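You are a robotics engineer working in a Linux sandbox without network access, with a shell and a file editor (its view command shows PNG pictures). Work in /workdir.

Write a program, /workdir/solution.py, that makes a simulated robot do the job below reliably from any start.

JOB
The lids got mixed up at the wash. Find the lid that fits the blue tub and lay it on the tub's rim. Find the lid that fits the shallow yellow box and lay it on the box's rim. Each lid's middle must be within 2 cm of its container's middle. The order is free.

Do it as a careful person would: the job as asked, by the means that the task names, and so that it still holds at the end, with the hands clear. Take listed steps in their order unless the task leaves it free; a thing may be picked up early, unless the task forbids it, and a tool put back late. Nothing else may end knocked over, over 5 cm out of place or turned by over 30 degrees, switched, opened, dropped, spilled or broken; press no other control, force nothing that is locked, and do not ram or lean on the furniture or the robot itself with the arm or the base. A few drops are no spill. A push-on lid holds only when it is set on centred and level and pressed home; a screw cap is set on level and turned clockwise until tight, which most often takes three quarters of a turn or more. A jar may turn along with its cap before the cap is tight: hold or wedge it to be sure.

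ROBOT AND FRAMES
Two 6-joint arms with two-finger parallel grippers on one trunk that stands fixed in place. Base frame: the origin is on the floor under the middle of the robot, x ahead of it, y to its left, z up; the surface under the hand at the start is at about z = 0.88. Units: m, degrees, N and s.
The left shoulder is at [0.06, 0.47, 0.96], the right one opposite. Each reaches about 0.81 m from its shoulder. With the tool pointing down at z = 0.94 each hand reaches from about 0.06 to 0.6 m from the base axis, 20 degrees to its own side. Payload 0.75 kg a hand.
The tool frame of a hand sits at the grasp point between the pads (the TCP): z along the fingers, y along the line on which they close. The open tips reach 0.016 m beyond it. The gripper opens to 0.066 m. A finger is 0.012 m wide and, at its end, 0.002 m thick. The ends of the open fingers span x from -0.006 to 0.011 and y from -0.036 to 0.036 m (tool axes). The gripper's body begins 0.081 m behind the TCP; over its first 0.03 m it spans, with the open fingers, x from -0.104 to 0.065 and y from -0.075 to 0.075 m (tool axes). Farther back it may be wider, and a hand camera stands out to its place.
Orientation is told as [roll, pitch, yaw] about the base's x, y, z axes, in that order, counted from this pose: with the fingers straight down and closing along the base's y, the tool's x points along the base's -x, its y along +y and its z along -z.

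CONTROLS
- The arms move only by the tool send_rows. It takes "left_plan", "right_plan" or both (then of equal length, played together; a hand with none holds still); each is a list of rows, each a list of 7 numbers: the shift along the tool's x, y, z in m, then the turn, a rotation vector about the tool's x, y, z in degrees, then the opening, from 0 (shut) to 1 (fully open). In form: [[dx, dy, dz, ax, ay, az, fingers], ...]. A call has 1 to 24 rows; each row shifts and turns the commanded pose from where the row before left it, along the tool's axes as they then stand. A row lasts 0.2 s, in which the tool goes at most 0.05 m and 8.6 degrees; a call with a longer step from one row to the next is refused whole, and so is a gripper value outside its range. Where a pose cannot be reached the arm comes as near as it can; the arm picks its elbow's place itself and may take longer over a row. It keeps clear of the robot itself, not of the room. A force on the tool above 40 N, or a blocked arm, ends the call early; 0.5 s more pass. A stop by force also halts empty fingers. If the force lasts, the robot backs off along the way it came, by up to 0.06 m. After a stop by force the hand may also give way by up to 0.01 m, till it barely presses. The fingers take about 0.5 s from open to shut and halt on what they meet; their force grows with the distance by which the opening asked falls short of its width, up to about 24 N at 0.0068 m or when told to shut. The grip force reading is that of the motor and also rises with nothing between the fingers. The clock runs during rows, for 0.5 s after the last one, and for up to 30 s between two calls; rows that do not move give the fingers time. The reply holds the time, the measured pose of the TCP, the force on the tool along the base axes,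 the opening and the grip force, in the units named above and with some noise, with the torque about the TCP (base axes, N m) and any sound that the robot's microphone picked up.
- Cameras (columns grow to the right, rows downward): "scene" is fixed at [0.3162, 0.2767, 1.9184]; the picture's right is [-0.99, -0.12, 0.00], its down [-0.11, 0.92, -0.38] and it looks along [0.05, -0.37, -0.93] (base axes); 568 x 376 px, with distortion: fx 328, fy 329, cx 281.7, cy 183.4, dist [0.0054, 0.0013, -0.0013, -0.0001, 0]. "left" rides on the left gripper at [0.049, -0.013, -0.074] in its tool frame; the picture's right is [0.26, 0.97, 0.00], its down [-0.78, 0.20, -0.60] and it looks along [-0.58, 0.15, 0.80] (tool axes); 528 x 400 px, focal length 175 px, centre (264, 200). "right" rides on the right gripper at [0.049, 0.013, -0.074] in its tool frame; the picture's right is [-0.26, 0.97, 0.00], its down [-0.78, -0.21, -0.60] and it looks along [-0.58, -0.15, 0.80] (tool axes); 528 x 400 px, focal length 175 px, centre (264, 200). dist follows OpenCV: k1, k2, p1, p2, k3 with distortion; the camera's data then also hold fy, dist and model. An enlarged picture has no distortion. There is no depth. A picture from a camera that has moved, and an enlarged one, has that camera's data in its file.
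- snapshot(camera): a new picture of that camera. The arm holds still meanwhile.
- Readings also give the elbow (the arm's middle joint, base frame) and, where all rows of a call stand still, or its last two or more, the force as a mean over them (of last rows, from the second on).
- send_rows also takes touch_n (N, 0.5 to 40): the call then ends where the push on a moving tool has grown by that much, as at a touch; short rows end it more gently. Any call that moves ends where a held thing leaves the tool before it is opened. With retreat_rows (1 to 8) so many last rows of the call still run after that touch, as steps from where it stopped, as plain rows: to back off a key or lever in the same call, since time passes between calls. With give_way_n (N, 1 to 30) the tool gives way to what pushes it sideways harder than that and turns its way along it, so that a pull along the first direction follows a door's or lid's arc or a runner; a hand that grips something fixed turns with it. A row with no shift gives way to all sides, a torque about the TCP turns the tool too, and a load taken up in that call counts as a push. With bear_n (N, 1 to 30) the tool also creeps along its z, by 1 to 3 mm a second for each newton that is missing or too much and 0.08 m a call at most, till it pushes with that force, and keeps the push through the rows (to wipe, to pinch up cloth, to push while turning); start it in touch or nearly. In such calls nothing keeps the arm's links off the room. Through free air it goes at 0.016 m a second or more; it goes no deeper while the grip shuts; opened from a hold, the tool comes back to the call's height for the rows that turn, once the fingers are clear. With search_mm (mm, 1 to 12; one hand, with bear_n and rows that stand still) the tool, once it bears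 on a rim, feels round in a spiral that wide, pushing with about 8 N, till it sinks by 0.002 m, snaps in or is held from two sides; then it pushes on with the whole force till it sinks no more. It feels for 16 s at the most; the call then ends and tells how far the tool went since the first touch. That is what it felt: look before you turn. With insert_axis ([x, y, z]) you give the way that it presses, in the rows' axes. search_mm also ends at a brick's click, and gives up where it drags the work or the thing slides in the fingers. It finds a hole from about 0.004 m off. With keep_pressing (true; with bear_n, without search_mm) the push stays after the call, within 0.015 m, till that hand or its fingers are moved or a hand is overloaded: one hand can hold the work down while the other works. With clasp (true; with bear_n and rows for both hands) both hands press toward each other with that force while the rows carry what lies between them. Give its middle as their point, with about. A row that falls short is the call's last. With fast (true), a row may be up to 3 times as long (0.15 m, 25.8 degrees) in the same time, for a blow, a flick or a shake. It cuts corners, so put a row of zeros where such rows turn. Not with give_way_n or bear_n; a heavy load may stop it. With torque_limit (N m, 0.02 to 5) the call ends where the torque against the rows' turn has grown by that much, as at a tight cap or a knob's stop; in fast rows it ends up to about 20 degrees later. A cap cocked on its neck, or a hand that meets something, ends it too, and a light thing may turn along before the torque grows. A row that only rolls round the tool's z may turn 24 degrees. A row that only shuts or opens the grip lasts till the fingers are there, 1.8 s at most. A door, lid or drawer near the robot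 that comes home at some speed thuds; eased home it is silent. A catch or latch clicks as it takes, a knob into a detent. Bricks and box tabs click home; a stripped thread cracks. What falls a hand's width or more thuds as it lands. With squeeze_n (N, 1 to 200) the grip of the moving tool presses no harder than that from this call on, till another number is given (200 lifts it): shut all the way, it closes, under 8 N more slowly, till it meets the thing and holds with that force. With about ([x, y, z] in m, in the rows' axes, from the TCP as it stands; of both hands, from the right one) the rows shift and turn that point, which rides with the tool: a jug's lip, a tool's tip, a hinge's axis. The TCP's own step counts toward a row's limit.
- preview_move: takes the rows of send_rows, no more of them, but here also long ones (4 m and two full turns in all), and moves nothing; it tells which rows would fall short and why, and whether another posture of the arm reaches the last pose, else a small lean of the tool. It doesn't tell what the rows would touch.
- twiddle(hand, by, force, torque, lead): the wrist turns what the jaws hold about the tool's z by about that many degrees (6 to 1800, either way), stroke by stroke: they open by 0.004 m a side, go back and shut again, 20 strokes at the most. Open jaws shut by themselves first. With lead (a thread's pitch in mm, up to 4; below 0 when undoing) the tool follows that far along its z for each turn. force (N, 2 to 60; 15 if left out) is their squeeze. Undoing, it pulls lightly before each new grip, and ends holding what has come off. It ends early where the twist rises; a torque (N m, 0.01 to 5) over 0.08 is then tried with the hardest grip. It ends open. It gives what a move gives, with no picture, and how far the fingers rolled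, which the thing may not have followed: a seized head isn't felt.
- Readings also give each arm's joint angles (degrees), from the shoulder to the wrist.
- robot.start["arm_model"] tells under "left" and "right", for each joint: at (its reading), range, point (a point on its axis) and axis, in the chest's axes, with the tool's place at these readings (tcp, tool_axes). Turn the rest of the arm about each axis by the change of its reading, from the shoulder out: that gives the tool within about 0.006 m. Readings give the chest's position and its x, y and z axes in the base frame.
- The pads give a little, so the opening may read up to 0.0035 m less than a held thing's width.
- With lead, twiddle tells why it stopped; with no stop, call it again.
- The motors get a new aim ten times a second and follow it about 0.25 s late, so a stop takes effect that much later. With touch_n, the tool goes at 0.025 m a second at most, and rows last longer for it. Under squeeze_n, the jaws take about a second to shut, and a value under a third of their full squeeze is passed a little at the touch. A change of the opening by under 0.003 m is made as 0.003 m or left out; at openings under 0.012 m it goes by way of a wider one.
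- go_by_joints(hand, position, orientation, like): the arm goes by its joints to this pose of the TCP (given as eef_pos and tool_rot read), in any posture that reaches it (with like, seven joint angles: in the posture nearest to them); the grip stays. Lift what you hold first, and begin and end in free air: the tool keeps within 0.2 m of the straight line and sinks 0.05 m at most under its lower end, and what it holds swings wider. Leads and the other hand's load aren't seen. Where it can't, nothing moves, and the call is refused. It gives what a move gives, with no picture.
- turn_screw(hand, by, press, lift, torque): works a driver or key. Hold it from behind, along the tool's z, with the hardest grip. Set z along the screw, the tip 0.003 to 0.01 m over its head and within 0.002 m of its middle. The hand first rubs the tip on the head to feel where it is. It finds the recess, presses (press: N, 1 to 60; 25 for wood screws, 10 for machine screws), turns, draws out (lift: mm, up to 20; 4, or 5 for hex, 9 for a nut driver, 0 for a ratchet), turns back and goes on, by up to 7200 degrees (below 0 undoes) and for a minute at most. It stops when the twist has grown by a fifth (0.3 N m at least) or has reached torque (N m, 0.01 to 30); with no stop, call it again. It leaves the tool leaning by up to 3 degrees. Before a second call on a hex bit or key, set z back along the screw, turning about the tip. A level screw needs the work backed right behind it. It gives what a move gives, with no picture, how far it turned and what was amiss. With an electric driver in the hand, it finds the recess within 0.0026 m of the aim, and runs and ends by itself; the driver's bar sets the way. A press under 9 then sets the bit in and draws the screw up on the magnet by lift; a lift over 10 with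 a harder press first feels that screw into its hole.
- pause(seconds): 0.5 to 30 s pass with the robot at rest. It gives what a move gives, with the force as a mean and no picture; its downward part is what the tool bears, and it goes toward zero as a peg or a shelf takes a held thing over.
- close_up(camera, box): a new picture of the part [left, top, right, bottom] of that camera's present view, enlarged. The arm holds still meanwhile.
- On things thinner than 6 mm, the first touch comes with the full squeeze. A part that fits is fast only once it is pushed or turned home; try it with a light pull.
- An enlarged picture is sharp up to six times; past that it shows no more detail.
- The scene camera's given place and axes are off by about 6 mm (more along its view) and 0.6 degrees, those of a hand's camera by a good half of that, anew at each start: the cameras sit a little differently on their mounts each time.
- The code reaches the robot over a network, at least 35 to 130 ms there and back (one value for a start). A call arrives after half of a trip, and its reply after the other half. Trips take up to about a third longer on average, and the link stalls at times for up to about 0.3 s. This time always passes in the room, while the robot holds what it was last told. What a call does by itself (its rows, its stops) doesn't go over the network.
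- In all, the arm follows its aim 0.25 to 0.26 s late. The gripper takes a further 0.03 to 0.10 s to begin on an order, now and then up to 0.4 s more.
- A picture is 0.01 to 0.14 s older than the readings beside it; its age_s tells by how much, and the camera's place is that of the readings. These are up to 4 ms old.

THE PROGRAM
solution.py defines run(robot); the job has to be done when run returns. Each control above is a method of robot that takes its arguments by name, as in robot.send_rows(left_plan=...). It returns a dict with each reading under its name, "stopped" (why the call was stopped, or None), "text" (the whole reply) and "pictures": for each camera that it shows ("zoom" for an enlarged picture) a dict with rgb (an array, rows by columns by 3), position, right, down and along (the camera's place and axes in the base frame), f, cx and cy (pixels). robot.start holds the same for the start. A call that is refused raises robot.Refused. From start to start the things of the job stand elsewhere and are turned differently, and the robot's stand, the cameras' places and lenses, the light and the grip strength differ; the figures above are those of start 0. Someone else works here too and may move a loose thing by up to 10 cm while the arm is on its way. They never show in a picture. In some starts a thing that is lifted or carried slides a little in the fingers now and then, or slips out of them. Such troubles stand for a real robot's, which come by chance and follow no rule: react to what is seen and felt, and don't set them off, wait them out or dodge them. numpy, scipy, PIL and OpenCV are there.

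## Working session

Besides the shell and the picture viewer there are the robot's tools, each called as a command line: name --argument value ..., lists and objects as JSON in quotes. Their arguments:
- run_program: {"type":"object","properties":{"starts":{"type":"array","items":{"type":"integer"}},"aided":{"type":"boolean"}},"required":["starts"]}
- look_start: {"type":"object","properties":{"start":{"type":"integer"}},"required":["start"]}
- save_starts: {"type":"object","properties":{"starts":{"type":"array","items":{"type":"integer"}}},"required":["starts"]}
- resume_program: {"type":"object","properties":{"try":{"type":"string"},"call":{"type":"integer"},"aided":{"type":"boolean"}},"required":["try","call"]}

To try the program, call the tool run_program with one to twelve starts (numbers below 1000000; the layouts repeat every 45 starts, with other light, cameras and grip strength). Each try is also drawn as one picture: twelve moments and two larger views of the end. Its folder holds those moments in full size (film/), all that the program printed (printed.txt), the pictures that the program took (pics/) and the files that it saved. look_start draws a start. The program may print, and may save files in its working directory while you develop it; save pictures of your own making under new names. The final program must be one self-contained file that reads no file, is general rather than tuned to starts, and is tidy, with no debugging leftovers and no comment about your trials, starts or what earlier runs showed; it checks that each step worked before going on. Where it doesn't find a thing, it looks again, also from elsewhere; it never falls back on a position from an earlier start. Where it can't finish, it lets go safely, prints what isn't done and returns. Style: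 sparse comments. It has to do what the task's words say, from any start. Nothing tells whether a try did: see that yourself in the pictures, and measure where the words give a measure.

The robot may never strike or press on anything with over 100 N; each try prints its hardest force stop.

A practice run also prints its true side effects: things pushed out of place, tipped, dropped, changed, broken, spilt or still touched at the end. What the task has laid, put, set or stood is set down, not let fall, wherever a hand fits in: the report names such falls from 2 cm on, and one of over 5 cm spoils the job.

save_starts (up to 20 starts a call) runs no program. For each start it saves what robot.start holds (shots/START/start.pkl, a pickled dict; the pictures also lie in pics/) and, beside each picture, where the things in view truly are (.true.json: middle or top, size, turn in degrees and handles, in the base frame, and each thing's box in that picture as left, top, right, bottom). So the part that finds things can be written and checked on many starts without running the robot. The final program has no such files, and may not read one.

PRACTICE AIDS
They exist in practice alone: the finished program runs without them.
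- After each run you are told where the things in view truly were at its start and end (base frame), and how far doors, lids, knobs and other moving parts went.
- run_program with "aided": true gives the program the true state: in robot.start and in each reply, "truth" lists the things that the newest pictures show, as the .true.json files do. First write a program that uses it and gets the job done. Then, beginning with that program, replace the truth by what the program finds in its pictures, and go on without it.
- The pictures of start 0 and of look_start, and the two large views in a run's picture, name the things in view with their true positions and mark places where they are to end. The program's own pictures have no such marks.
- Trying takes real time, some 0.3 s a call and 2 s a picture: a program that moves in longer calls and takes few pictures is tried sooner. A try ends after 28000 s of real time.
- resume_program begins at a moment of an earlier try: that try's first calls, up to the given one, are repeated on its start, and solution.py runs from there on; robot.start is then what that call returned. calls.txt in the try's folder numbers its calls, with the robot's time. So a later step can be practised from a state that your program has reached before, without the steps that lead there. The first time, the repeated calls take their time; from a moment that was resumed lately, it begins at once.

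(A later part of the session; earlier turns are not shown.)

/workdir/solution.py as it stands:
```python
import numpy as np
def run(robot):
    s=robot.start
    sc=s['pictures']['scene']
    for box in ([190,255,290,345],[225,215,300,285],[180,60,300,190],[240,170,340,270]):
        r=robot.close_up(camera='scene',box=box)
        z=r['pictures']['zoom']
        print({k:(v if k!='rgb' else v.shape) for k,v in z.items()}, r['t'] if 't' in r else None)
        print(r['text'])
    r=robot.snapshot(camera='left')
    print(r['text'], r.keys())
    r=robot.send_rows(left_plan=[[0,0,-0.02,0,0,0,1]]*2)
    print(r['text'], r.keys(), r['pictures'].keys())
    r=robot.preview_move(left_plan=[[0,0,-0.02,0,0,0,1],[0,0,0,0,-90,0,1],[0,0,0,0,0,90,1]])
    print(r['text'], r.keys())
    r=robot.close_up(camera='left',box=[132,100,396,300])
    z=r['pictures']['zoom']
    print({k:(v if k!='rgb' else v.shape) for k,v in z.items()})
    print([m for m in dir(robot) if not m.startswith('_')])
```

View /workdir/tmp/a.png

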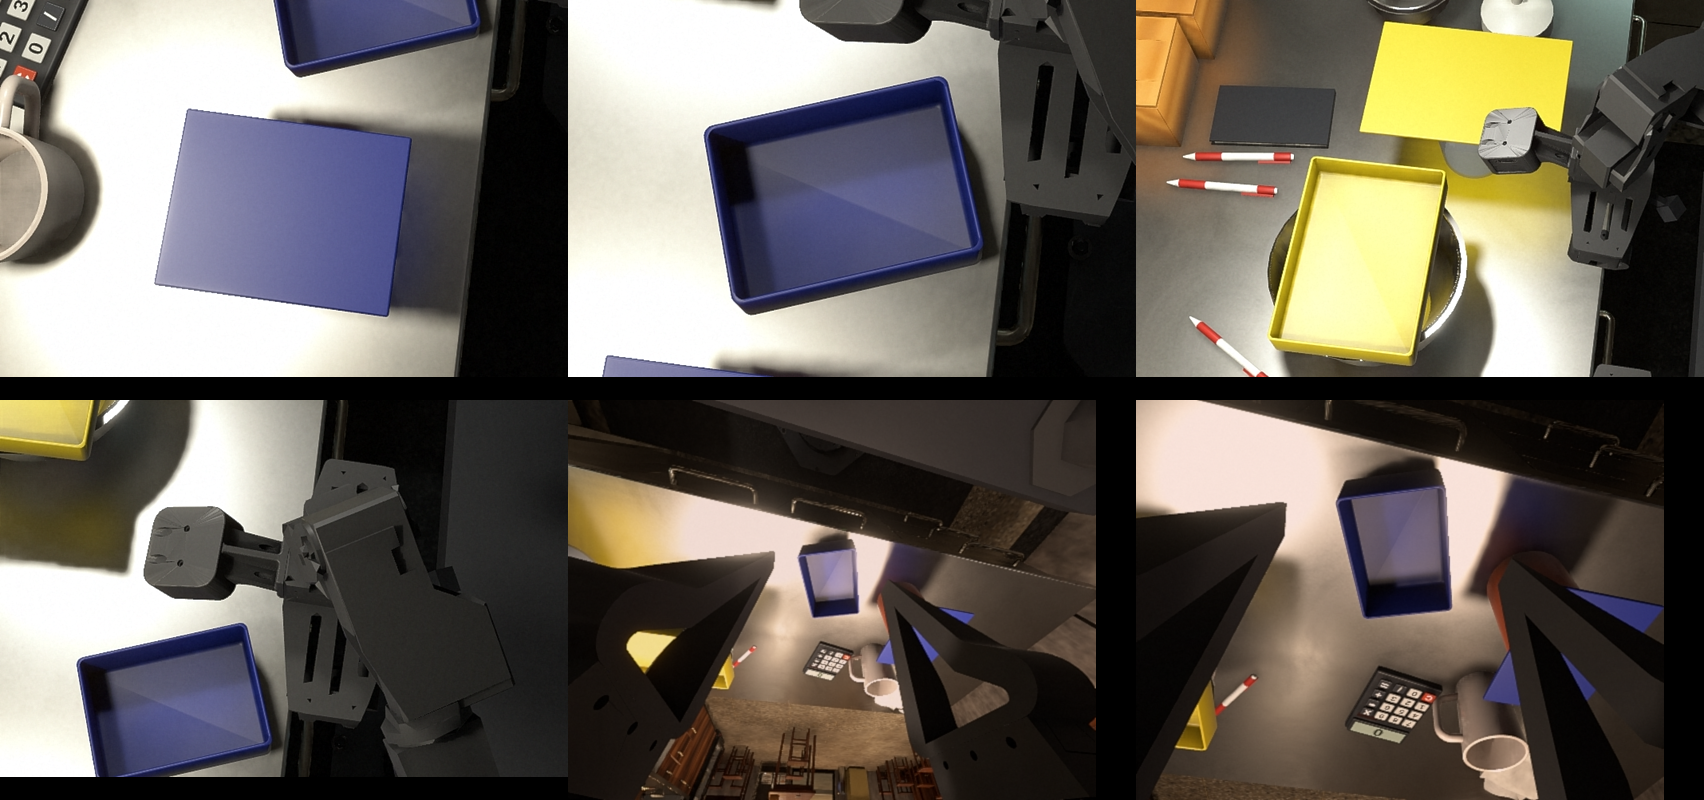

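```bash
cd /workdir; mkdir -p dev; cat > dev/lib0.py <<'EOF'
import numpy as np, pickle, cv2
from scipy.spatial.transform import Rotation as Rot
np.set_printoptions(precision=4,suppress=True,linewidth=160)
R0=np.diag([-1.,1,-1])
def rpy2R(r): return Rot.from_euler('xyz',r,degrees=True).as_matrix()@R0
def R2rpy(R): return Rot.from_matrix(R@R0.T).as_euler('xyz',degrees=True)
def Ry(a): c,s=np.cos(a),np.sin(a); return np.array([[c,0,s],[0,1,0],[-s,0,c]])
def Rz(a): c,s=np.cos(a),np.sin(a); return np.array([[c,-s,0],[s,c,0],[0,0,1]])
def tool(yaw,pitch,roll):
    return Rz(np.radians(yaw))@Ry(np.radians(90+pitch))@Rz(np.radians(roll))
LIM=np.array([[-175,175],[-104,70],[0,0],[2,178],[-175,175],[-105,126],[-175,175]])
def ik(hand,p,R):
    sg=-1 if hand=='left' else 1
    S=np.array([0.06,-sg*0.47,0.96]); W=p-0.2*R[:,2]-S
    q1=np.arctan2(W[1],W[0]); r=np.hypot(W[0],W[1]); d=np.hypot(r,W[2])
    L1=np.hypot(0.0596,0.3); a0=np.arctan2(0.0596,0.3); L2=0.3
    c=(d*d-L1*L1-L2*L2)/(2*L1*L2)
    if abs(c)>1: return []
    e=np.arccos(c); up=np.arctan2(r,W[2])-np.arctan2(L2*np.sin(e),L1+L2*np.cos(e))
    q2=up-a0; q3=e+a0
    M=(Rz(q1)@Ry(q2+q3)).T@R
    out=[]
    for s in (1,-1):
        q5=s*np.arccos(np.clip(M[2,2],-1,1)); q4=np.arctan2(s*M[1,2],s*M[0,2]); q6=np.arctan2(s*M[2,1],-s*M[2,0])
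        q=np.degrees([sg*q1,q2,0,q3,sg*q4,q5,sg*q6])
        if np.all(q>=LIM[:,0])and np.all(q<=LIM[:,1]): out.append(q)
    return out
def project(c,P):
    d=np.atleast_2d(P)-c['position']; z=d@c['along']
    return np.stack([c['cx']+c['f']*(d@c['right'])/z,c['cy']+c.get('fy',c['f'])*(d@c['down'])/z],-1)
class Bot:
    def __init__(s,robot):
        s.r=robot; s.st=dict(robot.start); s.op={'left':1,'right':1}; s.scene=robot.start['pictures']['scene']; s.log=[]
    def up(s,rep):
        s.st.update(rep)
        if rep.get('stopped'): print('STOPPED',rep['stopped'])
        for k in rep:
            if 'reach' in k or 'sound' in k or 'heard' in k: print(k,rep[k])
        return rep
    def pose(s,h): return np.array(s.st[h+'_eef_pos']),rpy2R(s.st[h+'_tool_rot'])
    def go(s,h,p,R,k=None):
        qs=ik(h,np.array(p),R); q0=np.array(s.st[h+'_joint angles'])
        q=min(qs,key=lambda q:np.abs(q-q0).sum()) if k is None else qs[k]
        s.up(s.r.go_by_joints(hand=h,position=[float(x) for x in p],orientation=[float(x) for x in R2rpy(R)],like=[float(x) for x in q]))
        s.err(h,p,R,'go')
    def err(s,h,p,R,tag=''):
        p1,R1=s.pose(h)
        print(tag,h,'t',s.st['t'],'err mm',(p1-p)*1000,'deg',Rot.from_matrix(R1@R.T).as_rotvec(degrees=True).round(1),'q',s.st[h+'_joint angles'],'F',s.st[h+'_force'],'w',s.st[h+'_gripper_width'])
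    def move(s,h,p,R=None,op=None,step=0.03,it=1,hold=0,**kw):
        p=np.array(p,float)
        if op is not None: s.op[h]=op
        for _ in range(it):
            p0,Ra=s.pose(h); Rt=Ra if R is None else R
            rv=Rot.from_matrix(Ra.T@Rt).as_rotvec()
            n=int(max(1,np.ceil(np.linalg.norm(p-p0)/step),np.ceil(np.degrees(np.linalg.norm(rv))/7)))
            rows=[];Rc=Ra
            for i in range(n):
                rows.append([float(x) for x in [*(Rc.T@(p-p0)/n),*np.degrees(rv/n),s.op[h]]]); Rc=Rc@Rot.from_rotvec(rv/n).as_matrix()
            rows+=[[0,0,0,0,0,0,s.op[h]]]*hold
            for i in range(0,len(rows),24): s.up(s.r.send_rows(**{h+'_plan':rows[i:i+24]},**kw))
            s.err(h,p,Rt,'mv')
    def grip(s,h,op,**kw):
        s.op[h]=op; s.up(s.r.send_rows(**{h+'_plan':[[0,0,0,0,0,0,op]]},**kw)); print('grip',s.st[h+'_gripper_width'],s.st[h+'_grip_force'],s.pose(h)[0])
    def keep(s,rep,c):
        s.log.append(dict(pic=rep['pictures'][c],truth=rep.get('truth'),st={k:v for k,v in s.st.items() if k not in('pictures','truth')}))
        pickle.dump(s.log,open('log.pkl','wb'))
        return rep
    def zoom(s,P,half=0.12):
        u,v=project(s.scene,P)[0]; w=half*s.scene['f']/np.linalg.norm(P-s.scene['position'])
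        b=[u-1.5*w,v-w,u+1.5*w,v+w]; H,W=s.scene['rgb'].shape[:2]
        b=[int(np.clip(x,0,m)) for x,m in zip(b,(W,H,W,H))]
        return s.keep(s.r.close_up(camera='scene',box=b),'zoom')
    def snap(s,c): return s.keep(s.r.snapshot(camera=c),c)
def things(rep):
    t=rep['truth']; t=t['things'] if isinstance(t,dict) else t
    return {x['name']:x for x in t}
def show(rep,*names):
    T=things(rep)
    for n in names:
        if n in T: print('   TRUE',n,{k:T[n][k] for k in('centre','yaw','tilt','foot_top_z')})
EOF
cat > dev/e1.py <<'EOF'
def run(robot):
    b=Bot(robot)
    print(type(robot.start['truth']), str(robot.start['truth'])[:300])
    P=np.array([0.42,0.2,1.3])
    b.go('left',P,tool(-30,0,0)); b.zoom(P-0.07*tool(-30,0,0)[:,2],0.1)
    b.grip('left',0); b.zoom(P-0.04*tool(-30,0,0)[:,2],0.06); b.snap('left')
    b.grip('left',1)
    b.go('left',P,tool(-30,0,-90)); b.zoom(P-0.07*tool(-30,0,0)[:,2],0.1)
    for i in range(3):
        b.grip('left',1)
    R=tool(0,0,-90)
    b.go('left',[0.29,0.27,1.1],R); b.snap('left')
    b.move('left',[0.30,0.27,1.012],R,it=4)
    show(b.snap('left'),'blue tub lid'); b.zoom(np.array([0.35,0.27,1.0]))
    b.move('left',[0.30,0.27,1.016],R,it=3)
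    b.move('left',[0.32,0.27,1.012],R,it=3,op=0.5)
    b.snap('left')
    b.move('left',[0.349,0.27,1.012],R,it=3)
    b.snap('left'); b.zoom(np.array([0.35,0.27,1.0]),0.08)
    b.grip('left',0)
    show(b.snap('left'),'blue tub lid','sugar pot')
    b.move('left',[0.349,0.27,1.06],R,it=2)
    show(b.snap('left'),'blue tub lid','sugar pot'); b.zoom(np.array([0.38,0.27,1.05]),0.1)
    b.up(robot.pause(seconds=10))
    show(b.snap('left'),'blue tub lid','sugar pot')
EOF
cat > dev/mont.py <<'EOF'
import sys,glob
from PIL import Image,ImageDraw
d=glob.glob(f'/workdir/runs/{sys.argv[1]}_*')[0]
fs=[f for f in sorted(glob.glob(d+'/pics/*.png')) if '/000_' not in f]
sel=eval(sys.argv[2]) if len(sys.argv)>2 else range(len(fs))
print(len(fs),'pictures')
fs=[fs[i] for i in sel]; nc=int(sys.argv[3]) if len(sys.argv)>3 else 3; sc=float(sys.argv[4]) if len(sys.argv)>4 else 1
W=Image.new('RGB',(568*nc,400*((len(fs)+nc-1)//nc)))
for j,f in enumerate(fs):
    W.paste(Image.open(f),(568*(j%nc),400*(j//nc))); ImageDraw.Draw(W).text((568*(j%nc)+3,400*(j//nc)+3),f.split('/')[-1],fill=(255,0,0))
W.resize((int(W.width*sc),int(W.height*sc)),Image.LANCZOS).save('/workdir/tmp/a.png')
EOF
cat dev/lib0.py dev/e1.py > solution.py
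python3 -c "
exec(open('dev/lib0.py').read())
print(tool(0,0,-90),tool(0,90,0))
print(ik('left',np.array([0.2788, 0.0812, 1.1371]),rpy2R([0.7, 0.4, 0.0])))
print(ik('right',np.array([0.308, -0.1739, 1.1389]),rpy2R([-0.4, 0.4, 0.1])))
for p in ([0.29,0.27,1.1],[0.3,0.27,1.01],[0.35,0.27,1.01]): print(ik('left',np.array(p),tool(0,0,-90)))
"
```

```text
[[ 0.  0.  1.]
 [-1.  0.  0.]
 [-0. -1.  0.]] [[-1.  0.  0.]
 [ 0.  1.  0.]
 [-0.  0. -1.]]
[array([ 60.6287,  24.2801,   0.    ,  40.4375,   0.0058, 116.0886,  60.6288])]
[array([ 50.0268,   8.2868,   0.    ,  64.1329,   0.0511, 108.1439,  49.9411])]
[array([  81.4692,  -20.7349,    0.    ,  143.3436,  -94.6214,   82.8217, -147.1013]), array([ 81.4692, -20.7349,   0.    , 143.3436,  85.3786, -82.8217,  32.8987])]
[array([  78.6901,   -3.2369,    0.    ,  150.6904,  -99.5696,   83.9436, -122.039 ]), array([ 78.6901,  -3.2369,   0.    , 150.6904,  80.4304, -83.9436,  57.961 ])]
[array([  65.7723,   -0.9046,    0.    ,  147.6608, -110.6241,   76.9993, -120.8685]), array([ 65.7723,  -0.9046,   0.    , 147.6608,  69.3759, -76.9993,  59.1315])]
```

run_program --starts '[0]' --aided true

```text
start 0: the program ran to its end; ended at 42 s after 39 calls; force stops 0; side effects: blue tub lid is still touched; picture: runs/004_start0/film.png
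truly, at the start (base frame, m): blue tub lid middle [0.42, 0.27, 1.009], turned -180.0 degrees; blue tub middle [0.395, 0.11, 0.908], turned -160.0 degrees; yellow food box lid middle [0.48, -0.4, 1.009], turned 90.0 degrees; yellow food box middle [0.56, -0.17, 1.006], turned 180.0 degrees; sugar pot middle [0.42, 0.27, 0.942], turned 90.0 degrees; mixing bowl middle [0.56, -0.17, 0.935], turned 90.0 degrees; measuring cup middle [0.48, -0.4, 0.943], turned 90.0 degrees; calculator equals key middle [0.62, 0.137, 0.899], slid to -0.0 (shut 0.0, open 0.002); calculator divide key middle [0.625, 0.16, 0.899], slid to -0.0 (shut 0.0, open 0.002); calculator zero key middle [0.63, 0.184, 0.899], slid to -0.0 (shut 0.0, open 0.002); calculator plus key middle [0.643, 0.132, 0.899], slid to -0.0 (shut 0.0, open 0.002); mug middle [0.617, 0.266, 0.936], turned -85.0 degrees; calculator three key middle [0.648, 0.156, 0.899], slid to -0.0 (shut 0.0, open 0.002)
truly, at the end (base frame, m): blue tub lid middle [0.419, 0.269, 1.059], turned 180.0 degrees; blue tub middle [0.395, 0.11, 0.908], turned -160.0 degrees; yellow food box lid middle [0.48, -0.4, 1.009], turned 90.0 degrees; yellow food box middle [0.56, -0.17, 1.006], turned 180.0 degrees; sugar pot middle [0.42, 0.27, 0.942], turned 90.0 degrees; mug middle [0.617, 0.266, 0.936], turned -85.0 degrees; mixing bowl middle [0.56, -0.17, 0.935], turned 90.0 degrees; calculator clear key middle [0.635, 0.207, 0.899], slid to -0.0 (shut 0.0, open 0.002); calculator zero key middle [0.63, 0.184, 0.899], slid to -0.0 (shut 0.0, open 0.002); calculator divide key middle [0.625, 0.16, 0.899], slid to -0.0 (shut 0.0, open 0.002); calculator equals key middle [0.62, 0.137, 0.899], slid to -0.0 (shut 0.0, open 0.002); measuring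 cup middle [0.48, -0.4, 0.943], turned 90.0 degrees; calculator one key middle [0.658, 0.202, 0.899], slid to -0.0 (shut 0.0, open 0.002); calculator two key middle [0.653, 0.179, 0.899], slid to -0.0 (shut 0.0, open 0.002); calculator three key middle [0.648, 0.156, 0.899], slid to -0.0 (shut 0.0, open 0.002); calculator plus key middle [0.643, 0.132, 0.899], slid to -0.0 (shut 0.0, open 0.002)
truly, parts that move: calculator equals key slides from 0 (shut) to 2 (open) mm: -0 at the start, -0 to -0 on the way, -0 at the end; calculator divide key slides from 0 (shut) to 2 (open) mm: -0 at the start, -0 to -0 on the way, -0 at the end; calculator zero key slides from 0 (shut) to 2 (open) mm: -0 at the start, -0 to -0 on the way, -0 at the end; calculator plus key slides from 0 (shut) to 2 (open) mm: -0 at the start, -0 to -0 on the way, -0 at the end; calculator three key slides from 0 (shut) to 2 (open) mm: -0 at the start, -0 to -0 on the way, -0 at the end; calculator two key slides from 0 (shut) to 2 (open) mm: -0 at the start, -0 to -0 on the way, -0 at the end; calculator clear key slides from 0 (shut) to 2 (open) mm: -0 at the start, -0 to -0 on the way, -0 at the end; calculator one key slides from 0 (shut) to 2 (open) mm: -0 at the start, -0 to -0 on the way, -0 at the end
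mm [ 0.1 -0.2 -0.5] deg [ 0.2 -0.2 -0.1] q [78.6, -3.5, 0.0, 150.7, 80.2, -83.9, 57.5] F [-0.8, -3.8, 4.2] w 0.066
mv left t 19.8 err mm [ 0.6 -0.1 -0.3] deg [ 0.2 -0.2 -0.1] q [78.4, -3.5, 0.0, 150.7, 80.0, -83.9, 57.5] F [-1.6, -3.1, 1.6] w 0.066
   TRUE blue tub lid {'centre': [0.42, 0.27, 1.009], 'yaw': -180.0, 'tilt': 0, 'foot_top_z': [1.005, 1.013]}
mv left t 20.9 err mm [ 0.5  0.5 -5.2] deg [ 1.  0. -0.] q [78.4, -3.5, 0.0, 150.7, 80.2, -83.7, 56.7] F [0.6, -4.0, -9.2] w 0.066
mv left t 21.7 err mm [ 0.   2.1 -1.4] deg [0.8 0.2 0.2] q [78.6, -4.7, 0.0, 150.7, 80.8, -83.6, 55.6] F [0.0, 1.6, -10.5] w 0.066
mv left t 22.5 err mm [-0.3  0.8 -0.4] deg [-0.2  0.3 -0.1] q [78.6, -5.0, 0.0, 150.5, 80.6, -83.2, 56.2] F [-1.6, 1.9, -8.4] w 0.066
mv left t 23.3 err mm [-1.8  0.8  5.5] deg [-1.2 -0.1  0.1] q [73.7, -4.3, 0.0, 149.6, 76.5, -80.9, 57.4] F [-5.0, 10.1, 2.0] w 0.033
mv left t 24.1 err mm [ 0.2 -0.9 -0.6] deg [-0.   0.1 -0. ] q [73.2, -2.8, 0.0, 149.5, 75.8, -80.7, 57.8] F [-4.2, 10.5, 4.0] w 0.033
mv left t 25.0 err mm [ 0.4 -1.1 -0.6] deg [-0.   0.1 -0. ] q [73.2, -2.7, 0.0, 149.4, 75.8, -80.7, 57.8] F [-3.5, 6.6, 1.6] w 0.033
mv left t 25.9 err mm [-1.5  2.   1.6] deg [ 0.  -0.1  0.2] q [66.2, -2.0, 0.0, 147.9, 70.0, -77.1, 58.2] F [-5.7, 9.7, 2.8] w 0.033
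mv left t 26.8 err mm [ 0.8 -1.  -0.4] deg [ 0.2 -0.1 -0.2] q [65.8, -1.1, 0.0, 147.6, 69.2, -76.9, 58.7] F [-6.5, 9.4, 2.3] w 0.033
mv left t 27.6 err mm [ 1.3 -1.1 -1.3] deg [ 0.2  0.1 -0.2] q [65.7, -1.1, 0.0, 147.5, 69.2, -76.6, 58.7] F [-4.3, 5.4, -1.8] w 0.033
grip 0.0073 24.2 [0.3502 0.2688 1.0116]
   TRUE blue tub lid {'centre': [0.42, 0.27, 1.01], 'yaw': 180.0, 'tilt': 1, 'foot_top_z': [1.004, 1.015]}
   TRUE sugar pot {'centre': [0.42, 0.27, 0.943], 'yaw': 90.0, 'tilt': 0, 'foot_top_z': [0.88, 1.005]}
mv left t 30.0 err mm [ 0.3  0.8 -8.1] deg [1.3 0.5 0.2] q [65.9, -10.0, 0.0, 144.9, 72.9, -72.9, 46.1] F [0.2, 1.9, -10.9] w 0.0069
mv left t 30.8 err mm [-0.1  0.4  0.2] deg [-0.   0.2  0.1] q [66.0, -11.3, 0.0, 144.3, 73.2, -72.6, 45.6] F [0.5, 0.8, -10.6] w 0.0069
   TRUE blue tub lid {'centre': [0.419, 0.271, 1.056], 'yaw': -180.0, 'tilt': 1, 'foot_top_z': [1.05, 1.062]}
   TRUE sugar pot {'centre': [0.42, 0.27, 0.942], 'yaw': 90.0, 'tilt': 0, 'foot_top_z': [0.88, 1.005]}
   TRUE blue tub lid {'centre': [0.419, 0.269, 1.059], 'yaw': 180.0, 'tilt': 1, 'foot_top_z': [1.053, 1.065]}
   TRUE sugar pot {'centre': [0.42, 0.27, 0.942], 'yaw': 90.0, 'tilt': 0, 'foot_top_z': [0.88, 1.005]}
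```

```bash
cd /workdir; head -c 3000 runs/004_start0/printed.txt; python3 dev/mont.py 004 "range(12)" 3
```

```text
<class 'list'> [{'name': 'blue tub lid', 'centre': [0.42, 0.27, 1.009], 'size': [0.144, 0.104, 0.008], 'yaw': -180.0, 'tilt': 0, 'foot_top_z': [1.005, 1.013]}, {'name': 'blue tub', 'centre': [0.395, 0.11, 0.908], 'size': [0.14, 0.1, 0.056], 'yaw': -160.0, 'tilt': 0, 'foot_top_z': [0.88, 0.936]}, {'name': 'yellow f
solution.py:85: UserWarning: Gimbal lock detected. Setting third angle to zero since it is not possible to uniquely determine all angles.
  b.go('left',P,tool(-30,0,0)); b.zoom(P-0.07*tool(-30,0,0)[:,2],0.1)
go left t 2.8 err mm [  6.9  -6.5 -12.3] deg [0.8 1.5 0.2] q [42.5, -18.0, 0.0, 102.3, -60.0, 14.7, 59.5] F [7.7, -11.7, 8.6] w 0.066
grip 0.0 19.4 [0.4268 0.1941 1.2866]
grip 0.066 0.0 [0.4265 0.1941 1.2852]
go left t 9.7 err mm [  6.8  -5.3 -12.3] deg [1.1 1.1 0.3] q [42.4, -18.2, 0.0, 102.6, -61.2, 14.5, 150.3] F [9.6, -8.7, 6.0] w 0.066
grip 0.066 0.1 [0.4267 0.1948 1.2876]
grip 0.066 0.0 [0.4267 0.1948 1.2875]
grip 0.066 0.1 [0.4266 0.1948 1.2874]
go left t 15.9 err mm [ 1.5 -3.7 -5.2] deg [ 0.8  0.5 -0.3] q [81.1, -19.7, 0.0, 143.3, 85.3, -82.0, 33.0] F [4.8, -12.1, -1.1] w 0.066
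mv left t 17.3 err mm [-1.8  1.7  5.5] deg [-1.  -0.   0.2] q [79.0, -5.3, 0.0, 150.6, 81.1, -83.9, 56.8] F [0.4, -3.2, 6.7] w 0.066
mv left t 18.1 err mm [ 0.1  1.1 -0.9] deg [-0.   0.   0.3] q [78.6, -3.5, 0.0, 150.6, 80.6, -83.9, 57.5] F [-2.1, -1.4, 6.1] w 0.066
mv left t 18.9 err mm [ 0.1 -0.2 -0.5] deg [ 0.2 -0.2 -0.1] q [78.6, -3.5, 0.0, 150.7, 80.2, -83.9, 57.5] F [-0.8, -3.8, 4.2] w 0.066
mv left t 19.8 err mm [ 0.6 -0.1 -0.3] deg [ 0.2 -0.2 -0.1] q [78.4, -3.5, 0.0, 150.7, 80.0, -83.9, 57.5] F [-1.6, -3.1, 1.6] w 0.066
   TRUE blue tub lid {'centre': [0.42, 0.27, 1.009], 'yaw': -180.0, 'tilt': 0, 'foot_top_z': [1.005, 1.013]}
mv left t 20.9 err mm [ 0.5  0.5 -5.2] deg [ 1.  0. -0.] q [78.4, -3.5, 0.0, 150.7, 80.2, -83.7, 56.7] F [0.6, -4.0, -9.2] w 0.066
mv left t 21.7 err mm [ 0.   2.1 -1.4] deg [0.8 0.2 0.2] q [78.6, -4.7, 0.0, 150.7, 80.8, -83.6, 55.6] F [0.0, 1.6, -10.5] w 0.066
mv left t 22.5 err mm [-0.3  0.8 -0.4] deg [-0.2  0.3 -0.1] q [78.6, -5.0, 0.0, 150.5, 80.6, -83.2, 56.2] F [-1.6, 1.9, -8.4] w 0.066
mv left t 23.3 err mm [-1.8  0.8  5.5] deg [-1.2 -0.1  0.1] q [73.7, -4.3, 0.0, 149.6, 76.5, -80.9, 57.4] F [-5.0, 10.1, 2.0] w 0.033
mv left t 24.1 err mm [ 0.2 -0.9 -0.6] deg [-0.   0.1 -0. ] q [73.2, -2.8, 0.0, 149.5, 75.8, -80.7, 57.8] F [-4.2, 10.5, 4.0] w 0.033
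mv left t 25.0 err mm [ 0.4 -1.1 -0.6] deg [-0.   0.1 -0. ] q [73.2, -2.7, 0.0, 149.4, 75.8, -80.7, 57.8] F [-3.5, 6.6, 1.6] w 0.033
mv left t 25.9 err mm [-1.5  2.   1.6] deg [ 0.  -0.1  0.2] q [66.2, -2.0, 0.0, 147.9, 70.0, -77.1, 58.2] F [-5.7, 9.7, 2.8] w 0.033
mv left t 26.8 err mm [ 0.8 -1.  -0.4] deg [ 0.2 -0.1 -0.2] q [65.8, -1.1, 0.0, 147.6, 69.2, -76.9, 58.7] F [-6.5, 9.4, 2.3] w 0.033
mv left t 27.6 err mm [ 1.3 -1.1 -1.3] deg [ 0.2  0.1 -0.2] q [65.7, -1.1, 0.0, 147.5, 69.2, -76.6, 58.7] F [-4.3, 5.4, -1.8] w 0.033
grip 0.0073 24.2 [0.3502 0.2688 1.0116]
  14 pictures
```

View /workdir/tmp/a.png

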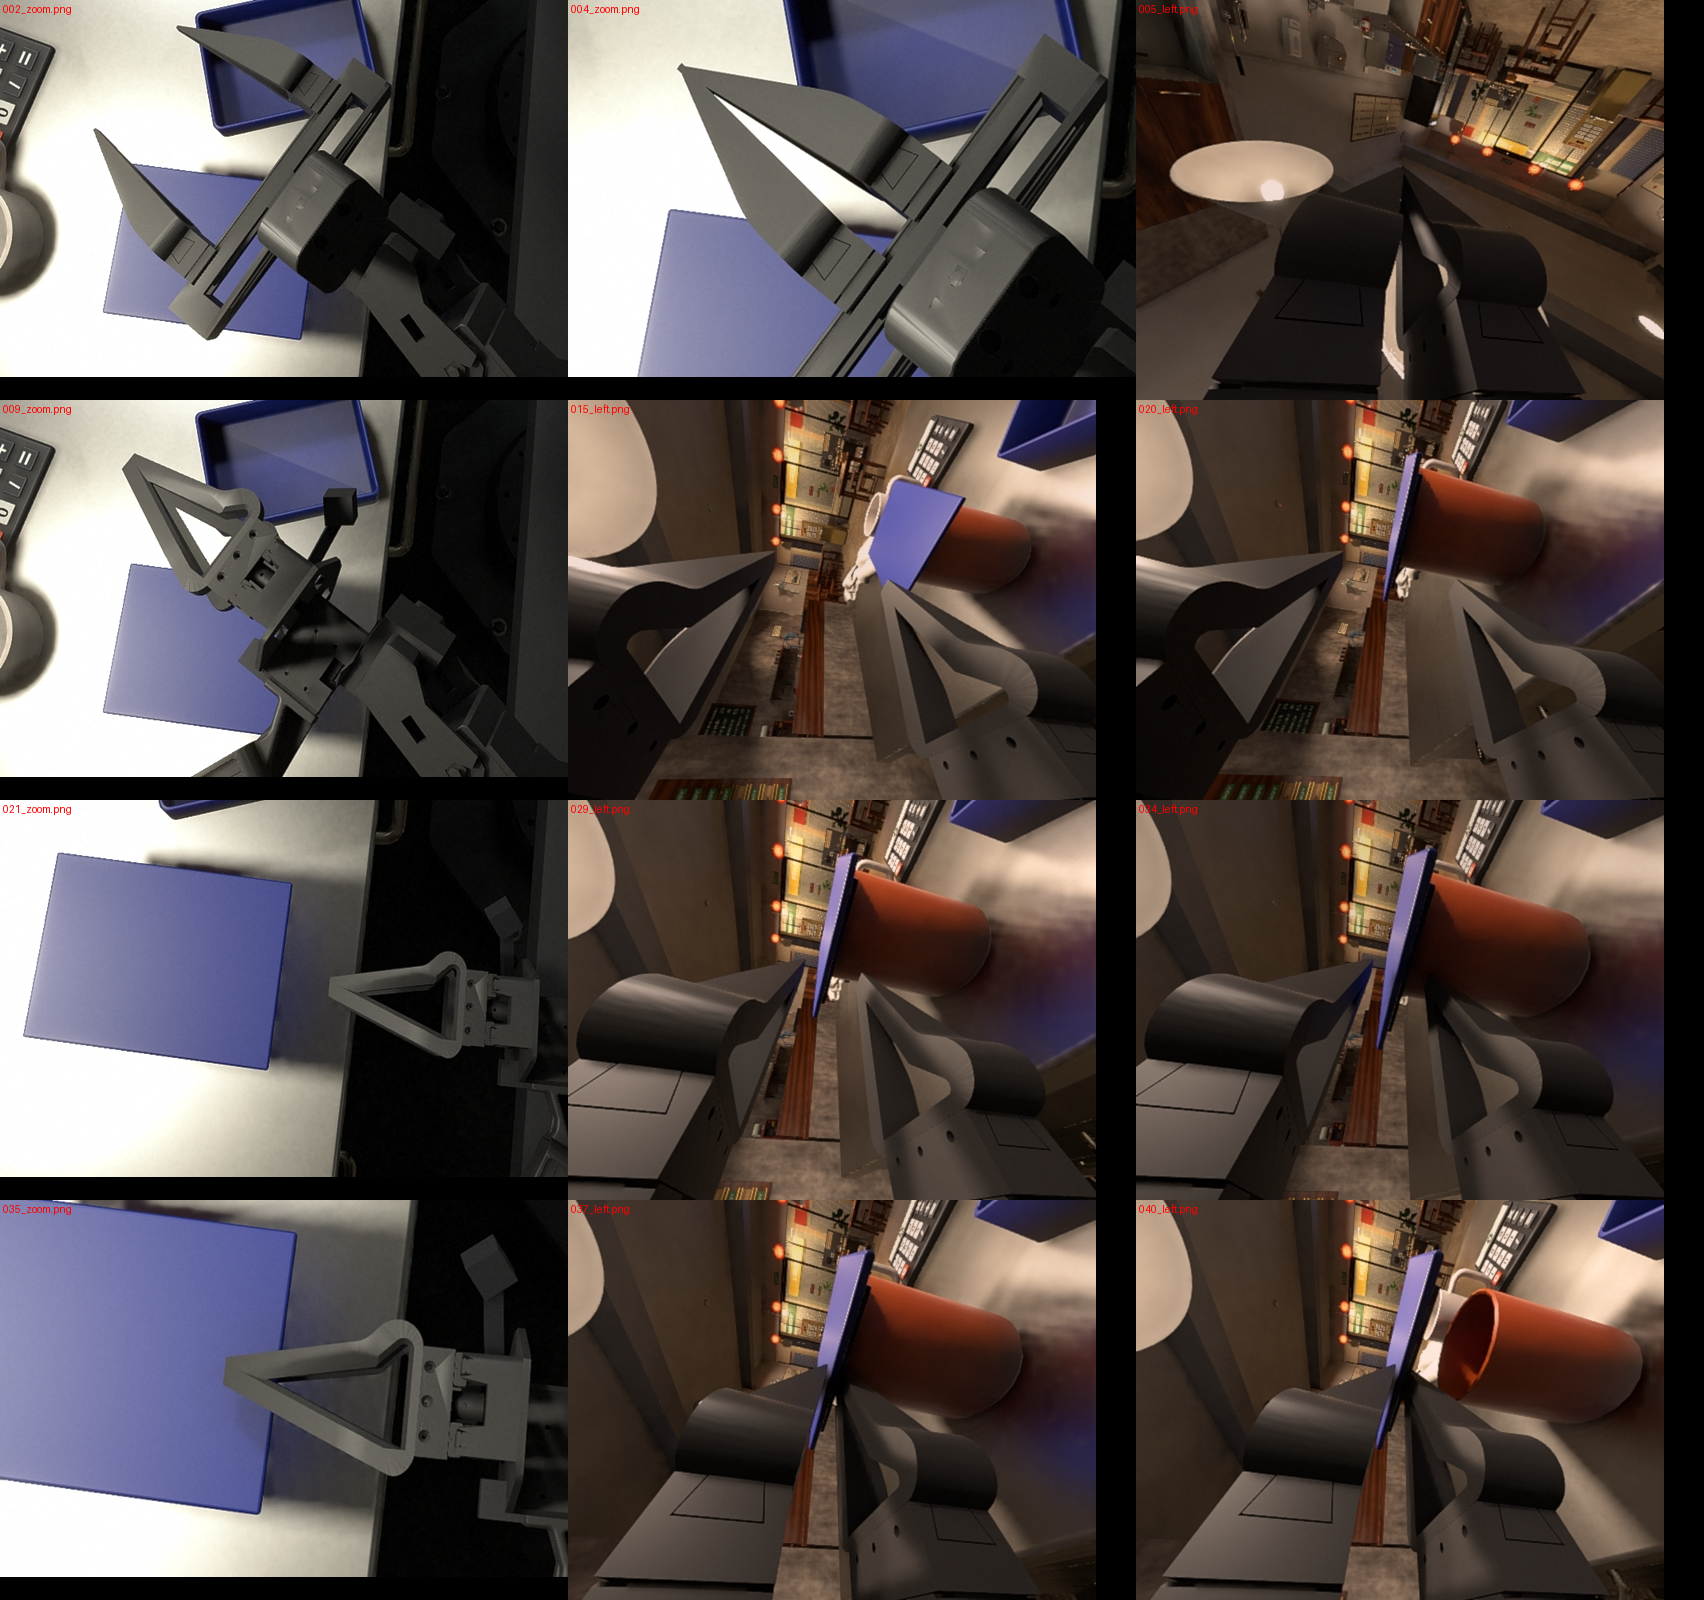

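```bash
cd /workdir; cat > dev/e2.py <<'EOF'
def run(robot):
    s=dict(robot.start)
    s['pictures']={'scene':robot.snapshot(camera='scene')['pictures']['scene']}
    robot.start.update(s)
    b=Bot(robot); b.op['left']=0
    b.up(robot.pause(seconds=0.5))
    b.keep(robot.close_up(camera='left',box=[250,40,360,130]),'zoom')
    b.keep(robot.close_up(camera='left',box=[200,150,320,260]),'zoom')
    C=np.array([0.395,0.11,0.94]); a=np.radians(10); R=tool(20,10,-90); d=np.array([np.cos(np.radians(20)),np.sin(np.radians(20)),0])
    far=C+d*(0.072-0.020); far[2]=0.937
    P=far-R[:,2]*0.141
    b.move('left',[P[0],P[1],1.06],tool(20,0,-90))
    b.move('left',P+[0,0,0.02],R,it=2)
    show(b.zoom(C),'blue tub lid','blue tub'); b.snap('left')
    b.move('left',P,R,it=2,step=0.01)
    show(b.zoom(C),'blue tub lid','blue tub'); b.snap('left')
    for o in (0.3,0.5,0.7,0.85,1):
        b.grip('left',o); 
        if o in (0.5,1): show(b.snap('left'),'blue tub lid','blue tub')
    b.move('left',P-d*0.04,R,step=0.01)
    show(b.zoom(C),'blue tub lid','blue tub'); b.snap('left')
    R2=tool(20,45,0)
    Q=C-d*(0.072+0.06)
    b.move('left',Q+[0,0,0.1],R)
    b.move('left',Q+[0,0,0.1],R2)
    b.move('left',Q+[0,0,0.008],R2,it=2)
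    show(b.snap('left'),'blue tub lid','blue tub')
    for x in (0.03,0.04,0.045,0.05):
        b.move('left',Q+[0,0,0.008]+d*x,R2,step=0.005)
        show(b.snap('left'),'blue tub lid','blue tub')
    b.move('left',Q+[0,0,0.008],R2)
    show(b.zoom(C),'blue tub lid','blue tub')
EOF
cat dev/lib0.py dev/e2.py > solution.py; tail -3 runs/004_start0/calls.txt
```

```text
37 31.1 s close_up
38 41.7 s pause
39 41.8 s snapshot
```

resume_program --try "004_start0" --call 39 --aided true

```text
start 0: the program ran to its end; ended at 72 s after 38 calls; force stops 0; side effects: none; picture: runs/005_start0/film.png
truly, at the start (base frame, m): blue tub lid middle [0.42, 0.27, 1.009], turned -180.0 degrees; blue tub middle [0.395, 0.11, 0.908], turned -160.0 degrees; yellow food box lid middle [0.48, -0.4, 1.009], turned 90.0 degrees; yellow food box middle [0.56, -0.17, 1.006], turned 180.0 degrees; sugar pot middle [0.42, 0.27, 0.942], turned 90.0 degrees; mixing bowl middle [0.56, -0.17, 0.935], turned 90.0 degrees; measuring cup middle [0.48, -0.4, 0.943], turned 90.0 degrees; calculator equals key middle [0.62, 0.137, 0.899], slid to -0.0 (shut 0.0, open 0.002); calculator divide key middle [0.625, 0.16, 0.899], slid to -0.0 (shut 0.0, open 0.002); calculator zero key middle [0.63, 0.184, 0.899], slid to -0.0 (shut 0.0, open 0.002); calculator plus key middle [0.643, 0.132, 0.899], slid to -0.0 (shut 0.0, open 0.002); mug middle [0.617, 0.266, 0.936], turned -85.0 degrees; calculator three key middle [0.648, 0.156, 0.899], slid to -0.0 (shut 0.0, open 0.002)
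truly, at the end (base frame, m): blue tub lid middle [0.399, 0.109, 0.936], turned -161.0 degrees; blue tub middle [0.396, 0.11, 0.908], turned -160.0 degrees; yellow food box lid middle [0.48, -0.4, 1.009], turned 90.0 degrees; yellow food box middle [0.56, -0.17, 1.006], turned 180.0 degrees; sugar pot middle [0.42, 0.27, 0.942], turned 90.0 degrees; mixing bowl middle [0.56, -0.17, 0.935], turned 90.0 degrees; measuring cup middle [0.48, -0.4, 0.943], turned 90.0 degrees; calculator equals key middle [0.62, 0.137, 0.899], slid to -0.0 (shut 0.0, open 0.002); calculator divide key middle [0.625, 0.16, 0.899], slid to -0.0 (shut 0.0, open 0.002); calculator zero key middle [0.63, 0.184, 0.899], slid to -0.0 (shut 0.0, open 0.002); calculator plus key middle [0.643, 0.132, 0.899], slid to -0.0 (shut 0.0, open 0.002); calculator three key middle [0.648, 0.156, 0.899], slid to -0.0 (shut 0.0, open 0.002); calculator two key middle [0.653, 0.179, 0.899], slid to -0.0 (shut 0.0, open 0.002); calculator minus key middle [0.666, 0.127, 0.899], slid to -0.0 (shut 0.0, open 0.002); mug middle [0.617, 0.266, 0.936], turned -85.0 degrees; calculator six key middle [0.671, 0.151, 0.899], slid to -0.0 (shut 0.0, open 0.002)
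truly, parts that move: calculator equals key slides from 0 (shut) to 2 (open) mm: -0 at the start, -0 to -0 on the way, -0 at the end; calculator divide key slides from 0 (shut) to 2 (open) mm: -0 at the start, -0 to -0 on the way, -0 at the end; calculator zero key slides from 0 (shut) to 2 (open) mm: -0 at the start, -0 to -0 on the way, -0 at the end; calculator plus key slides from 0 (shut) to 2 (open) mm: -0 at the start, -0 to -0 on the way, -0 at the end; calculator three key slides from 0 (shut) to 2 (open) mm: -0 at the start, -0 to -0 on the way, -0 at the end; calculator two key slides from 0 (shut) to 2 (open) mm: -0 at the start, -0 to -0 on the way, -0 at the end; calculator one key slides from 0 (shut) to 2 (open) mm: -0 at the start, -0 to -0 on the way, -0 at the end; calculator four key slides from 0 (shut) to 2 (open) mm: -0 at the start, -0 to -0 on the way, -0 at the end
0, 84.4, 106.5, -101.2, 26.5] F [0.8, 3.2, -8.8] w 0.066
mv left t 62.5 err mm [-2.2606  1.6467 14.    ] deg [-1.9 -0.6 -0.2] q [80.5, 19.0, 0.0, 76.4, 135.7, -92.0, -77.5] F [-2.3, 16.1, -6.5] w 0.066
mv left t 64.0 err mm [-0.3606 -2.7533  8.2   ] deg [-1.1  0.3  0.5] q [80.1, 25.1, 0.0, 85.8, 135.9, -81.6, -67.3] F [-0.5, -4.5, 5.3] w 0.066
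mv left t 64.8 err mm [ 0.2394 -0.9533 -0.4   ] deg [0.  0.3 0. ] q [80.1, 25.8, 0.0, 86.6, 135.5, -81.1, -67.2] F [-0.6, -3.1, 4.9] w 0.066
   TRUE blue tub lid {'centre': [0.379, 0.102, 0.938], 'yaw': -161.0, 'tilt': 2, 'foot_top_z': [0.932, 0.945]}
   TRUE blue tub {'centre': [0.395, 0.11, 0.908], 'yaw': -160.0, 'tilt': 0, 'foot_top_z': [0.88, 0.936]}
mv left t 66.9 err mm [ 0.2486  0.6861 -8.2   ] deg [ 1.  -0.3  0.1] q [76.6, 25.9, 0.0, 88.6, 133.7, -78.1, -68.5] F [1.5, -10.8, 2.1] w 0.066
   TRUE blue tub lid {'centre': [0.379, 0.102, 0.938], 'yaw': -161.0, 'tilt': 2, 'foot_top_z': [0.932, 0.945]}
   TRUE blue tub {'centre': [0.395, 0.11, 0.908], 'yaw': -160.0, 'tilt': 0, 'foot_top_z': [0.88, 0.936]}
mv left t 68.3 err mm [ 0.0517  1.2659 -9.5   ] deg [ 1.5  0.5 -0.2] q [75.1, 25.9, 0.0, 88.6, 134.0, -77.4, -70.2] F [1.5, -10.0, -3.9] w 0.066
   TRUE blue tub lid {'centre': [0.383, 0.103, 0.938], 'yaw': -162.0, 'tilt': 2, 'foot_top_z': [0.932, 0.945]}
   TRUE blue tub {'centre': [0.395, 0.11, 0.908], 'yaw': -160.0, 'tilt': 0, 'foot_top_z': [0.88, 0.936]}
mv left t 69.7 err mm [-0.4467 -0.3442 -0.2   ] deg [-0.   0.1 -0. ] q [74.7, 24.6, 0.0, 88.7, 133.8, -76.9, -70.1] F [2.9, -11.7, -3.5] w 0.066
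   TRUE blue tub lid {'centre': [0.391, 0.106, 0.938], 'yaw': -161.0, 'tilt': 2, 'foot_top_z': [0.932, 0.944]}
   TRUE blue tub {'centre': [0.395, 0.11, 0.908], 'yaw': -160.0, 'tilt': 0, 'foot_top_z': [0.88, 0.936]}
mv left t 70.8 err mm [ 0.1548 -0.7543  0.9   ] deg [-0.1  0.1  0. ] q [74.0, 24.5, 0.0, 88.7, 133.6, -76.4, -70.6] F [3.2, -15.3, -1.9] w 0.066
   TRUE blue tub lid {'centre': [0.399, 0.109, 0.936], 'yaw': -161.0, 'tilt': 0, 'foot_top_z': [0.932, 0.94]}
   TRUE blue tub {'centre': [0.396, 0.11, 0.908], 'yaw': -160.0, 'tilt': 0, 'foot_top_z': [0.88, 0.936]}
mv left t 72.0 err mm [2.7394 3.9467 3.8   ] deg [-0.4 -0.4 -0.3] q [79.9, 24.5, 0.0, 88.2, 134.7, -80.4, -66.9] F [0.2, 6.7, -5.0] w 0.066
   TRUE blue tub lid {'centre': [0.399, 0.109, 0.936], 'yaw': -161.0, 'tilt': 0, 'foot_top_z': [0.932, 0.94]}
   TRUE blue tub {'centre': [0.396, 0.11, 0.908], 'yaw': -160.0, 'tilt': 0, 'foot_top_z': [0.88, 0.936]}
```

```bash
cd /workdir; head -n 32 runs/005_start0/printed.txt | cut -c1-170; python3 dev/mont.py 005 "[1,2,5,6,7,8,9,10,11,13,15,16]" 3 0.85
```

```text
mv left t 45.3 err mm [0.4197 1.2071 5.4   ] deg [-0.5 -0.7 -0.5] q [81.8, 27.7, 0.0, 89.1, 94.7, -100.3, 27.8] F [-0.5, 16.9, -0.2] w 0.0069
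mv left t 46.5 err mm [-1.7803 -4.2929  5.1156] deg [-0.4 -0.4  0.5] q [81.7, 32.9, 0.0, 89.1, 104.8, -94.8, 34.1] F [-0.8, -4.2, 3.9] w 0.0069
mv left t 47.6 err mm [-0.1803  0.1071 -3.8844] deg [0.2 0.4 0.1] q [81.5, 32.9, 0.0, 90.8, 105.0, -93.8, 34.9] F [-0.5, -6.4, 1.9] w 0.0069
   TRUE blue tub lid {'centre': [0.379, 0.103, 0.96], 'yaw': -160.0, 'tilt': 12, 'foot_top_z': [0.939, 0.98]}
   TRUE blue tub {'centre': [0.395, 0.11, 0.908], 'yaw': -160.0, 'tilt': 0, 'foot_top_z': [0.88, 0.936]}
mv left t 48.9 err mm [0.7197 0.8071 5.2156] deg [-0.8 -0.2 -0.1] q [81.4, 33.8, 0.0, 91.7, 104.7, -93.0, 37.6] F [-0.4, -5.6, 5.8] w 0.0069
mv left t 49.7 err mm [ 1.0197  0.4071 -0.8844] deg [ 0.2 -0.2 -0.2] q [81.4, 34.7, 0.0, 91.7, 104.5, -93.0, 37.7] F [-0.9, 9.0, 6.6] w 0.0073
   TRUE blue tub lid {'centre': [0.381, 0.103, 0.947], 'yaw': -160.0, 'tilt': 8, 'foot_top_z': [0.932, 0.962]}
   TRUE blue tub {'centre': [0.395, 0.11, 0.908], 'yaw': -160.0, 'tilt': 0, 'foot_top_z': [0.88, 0.936]}
grip 0.0205 0.3 [0.3145 0.0806 0.9609]
grip 0.0333 0.1 [0.3145 0.0806 0.9609]
   TRUE blue tub lid {'centre': [0.379, 0.102, 0.94], 'yaw': -161.0, 'tilt': 3, 'foot_top_z': [0.932, 0.949]}
   TRUE blue tub {'centre': [0.395, 0.11, 0.908], 'yaw': -160.0, 'tilt': 0, 'foot_top_z': [0.88, 0.936]}
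grip 0.0462 0.1 [0.3145 0.0806 0.9609]
grip 0.0564 0.1 [0.3144 0.0806 0.9609]
grip 0.066 0.0 [0.3144 0.0806 0.9609]
   TRUE blue tub lid {'centre': [0.379, 0.102, 0.938], 'yaw': -161.0, 'tilt': 2, 'foot_top_z': [0.932, 0.945]}
   TRUE blue tub {'centre': [0.395, 0.11, 0.908], 'yaw': -160.0, 'tilt': 0, 'foot_top_z': [0.88, 0.936]}
mv left t 57.6 err mm [ 1.5074  3.088  -4.4844] deg [ 0.9  0.4 -0.1] q [86.0, 36.2, 0.0, 89.5, 107.7, -96.8, 37.1] F [0.0, 17.8, 2.6] w 0.066
   TRUE blue tub lid {'centre': [0.379, 0.102, 0.938], 'yaw': -161.0, 'tilt': 2, 'foot_top_z': [0.932, 0.945]}
   TRUE blue tub {'centre': [0.395, 0.11, 0.908], 'yaw': -160.0, 'tilt': 0, 'foot_top_z': [0.88, 0.936]}
mv left t 59.1 err mm [ -1.5606  -2.1533 -18.2   ] deg [2.3 0.4 0.1] q [87.0, 31.3, 0.0, 84.4, 106.5, -101.2, 26.5] F [0.8, 3.2, -8.8] w 0.066
mv left t 62.5 err mm [-2.2606  1.6467 14.    ] deg [-1.9 -0.6 -0.2] q [80.5, 19.0, 0.0, 76.4, 135.7, -92.0, -77.5] F [-2.3, 16.1, -6.5] w 0.066
mv left t 64.0 err mm [-0.3606 -2.7533  8.2   ] deg [-1.1  0.3  0.5] q [80.1, 25.1, 0.0, 85.8, 135.9, -81.6, -67.3] F [-0.5, -4.5, 5.3] w 0.066
mv left t 64.8 err mm [ 0.2394 -0.9533 -0.4   ] deg [0.  0.3 0. ] q [80.1, 25.8, 0.0, 86.6, 135.5, -81.1, -67.2] F [-0.6, -3.1, 4.9] w 0.066
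   TRUE blue tub lid {'centre': [0.379, 0.102, 0.938], 'yaw': -161.0, 'tilt': 2, 'foot_top_z': [0.932, 0.945]}
   TRUE blue tub {'centre': [0.395, 0.11, 0.908], 'yaw': -160.0, 'tilt': 0, 'foot_top_z': [0.88, 0.936]}
mv left t 66.9 err mm [ 0.2486  0.6861 -8.2   ] deg [ 1.  -0.3  0.1] q [76.6, 25.9, 0.0, 88.6, 133.7, -78.1, -68.5] F [1.5, -10.8, 2.1] w 0.066
   TRUE blue tub lid {'centre': [0.379, 0.102, 0.938], 'yaw': -161.0, 'tilt': 2, 'foot_top_z': [0.932, 0.945]}
   TRUE blue tub {'centre': [0.395, 0.11, 0.908], 'yaw': -160.0, 'tilt': 0, 'foot_top_z': [0.88, 0.936]}
mv left t 68.3 err mm [ 0.0517  1.2659 -9.5   ] deg [ 1.5  0.5 -0.2] q [75.1, 25.9, 0.0, 88.6, 134.0, -77.4, -70.2] F [1.5, -10.0, -3.9] w 0.066
   TRUE blue tub lid {'centre': [0.383, 0.103, 0.938], 'yaw': -162.0, 'tilt': 2, 'foot_top_z': [0.932, 0.945]}
18 pictures
```

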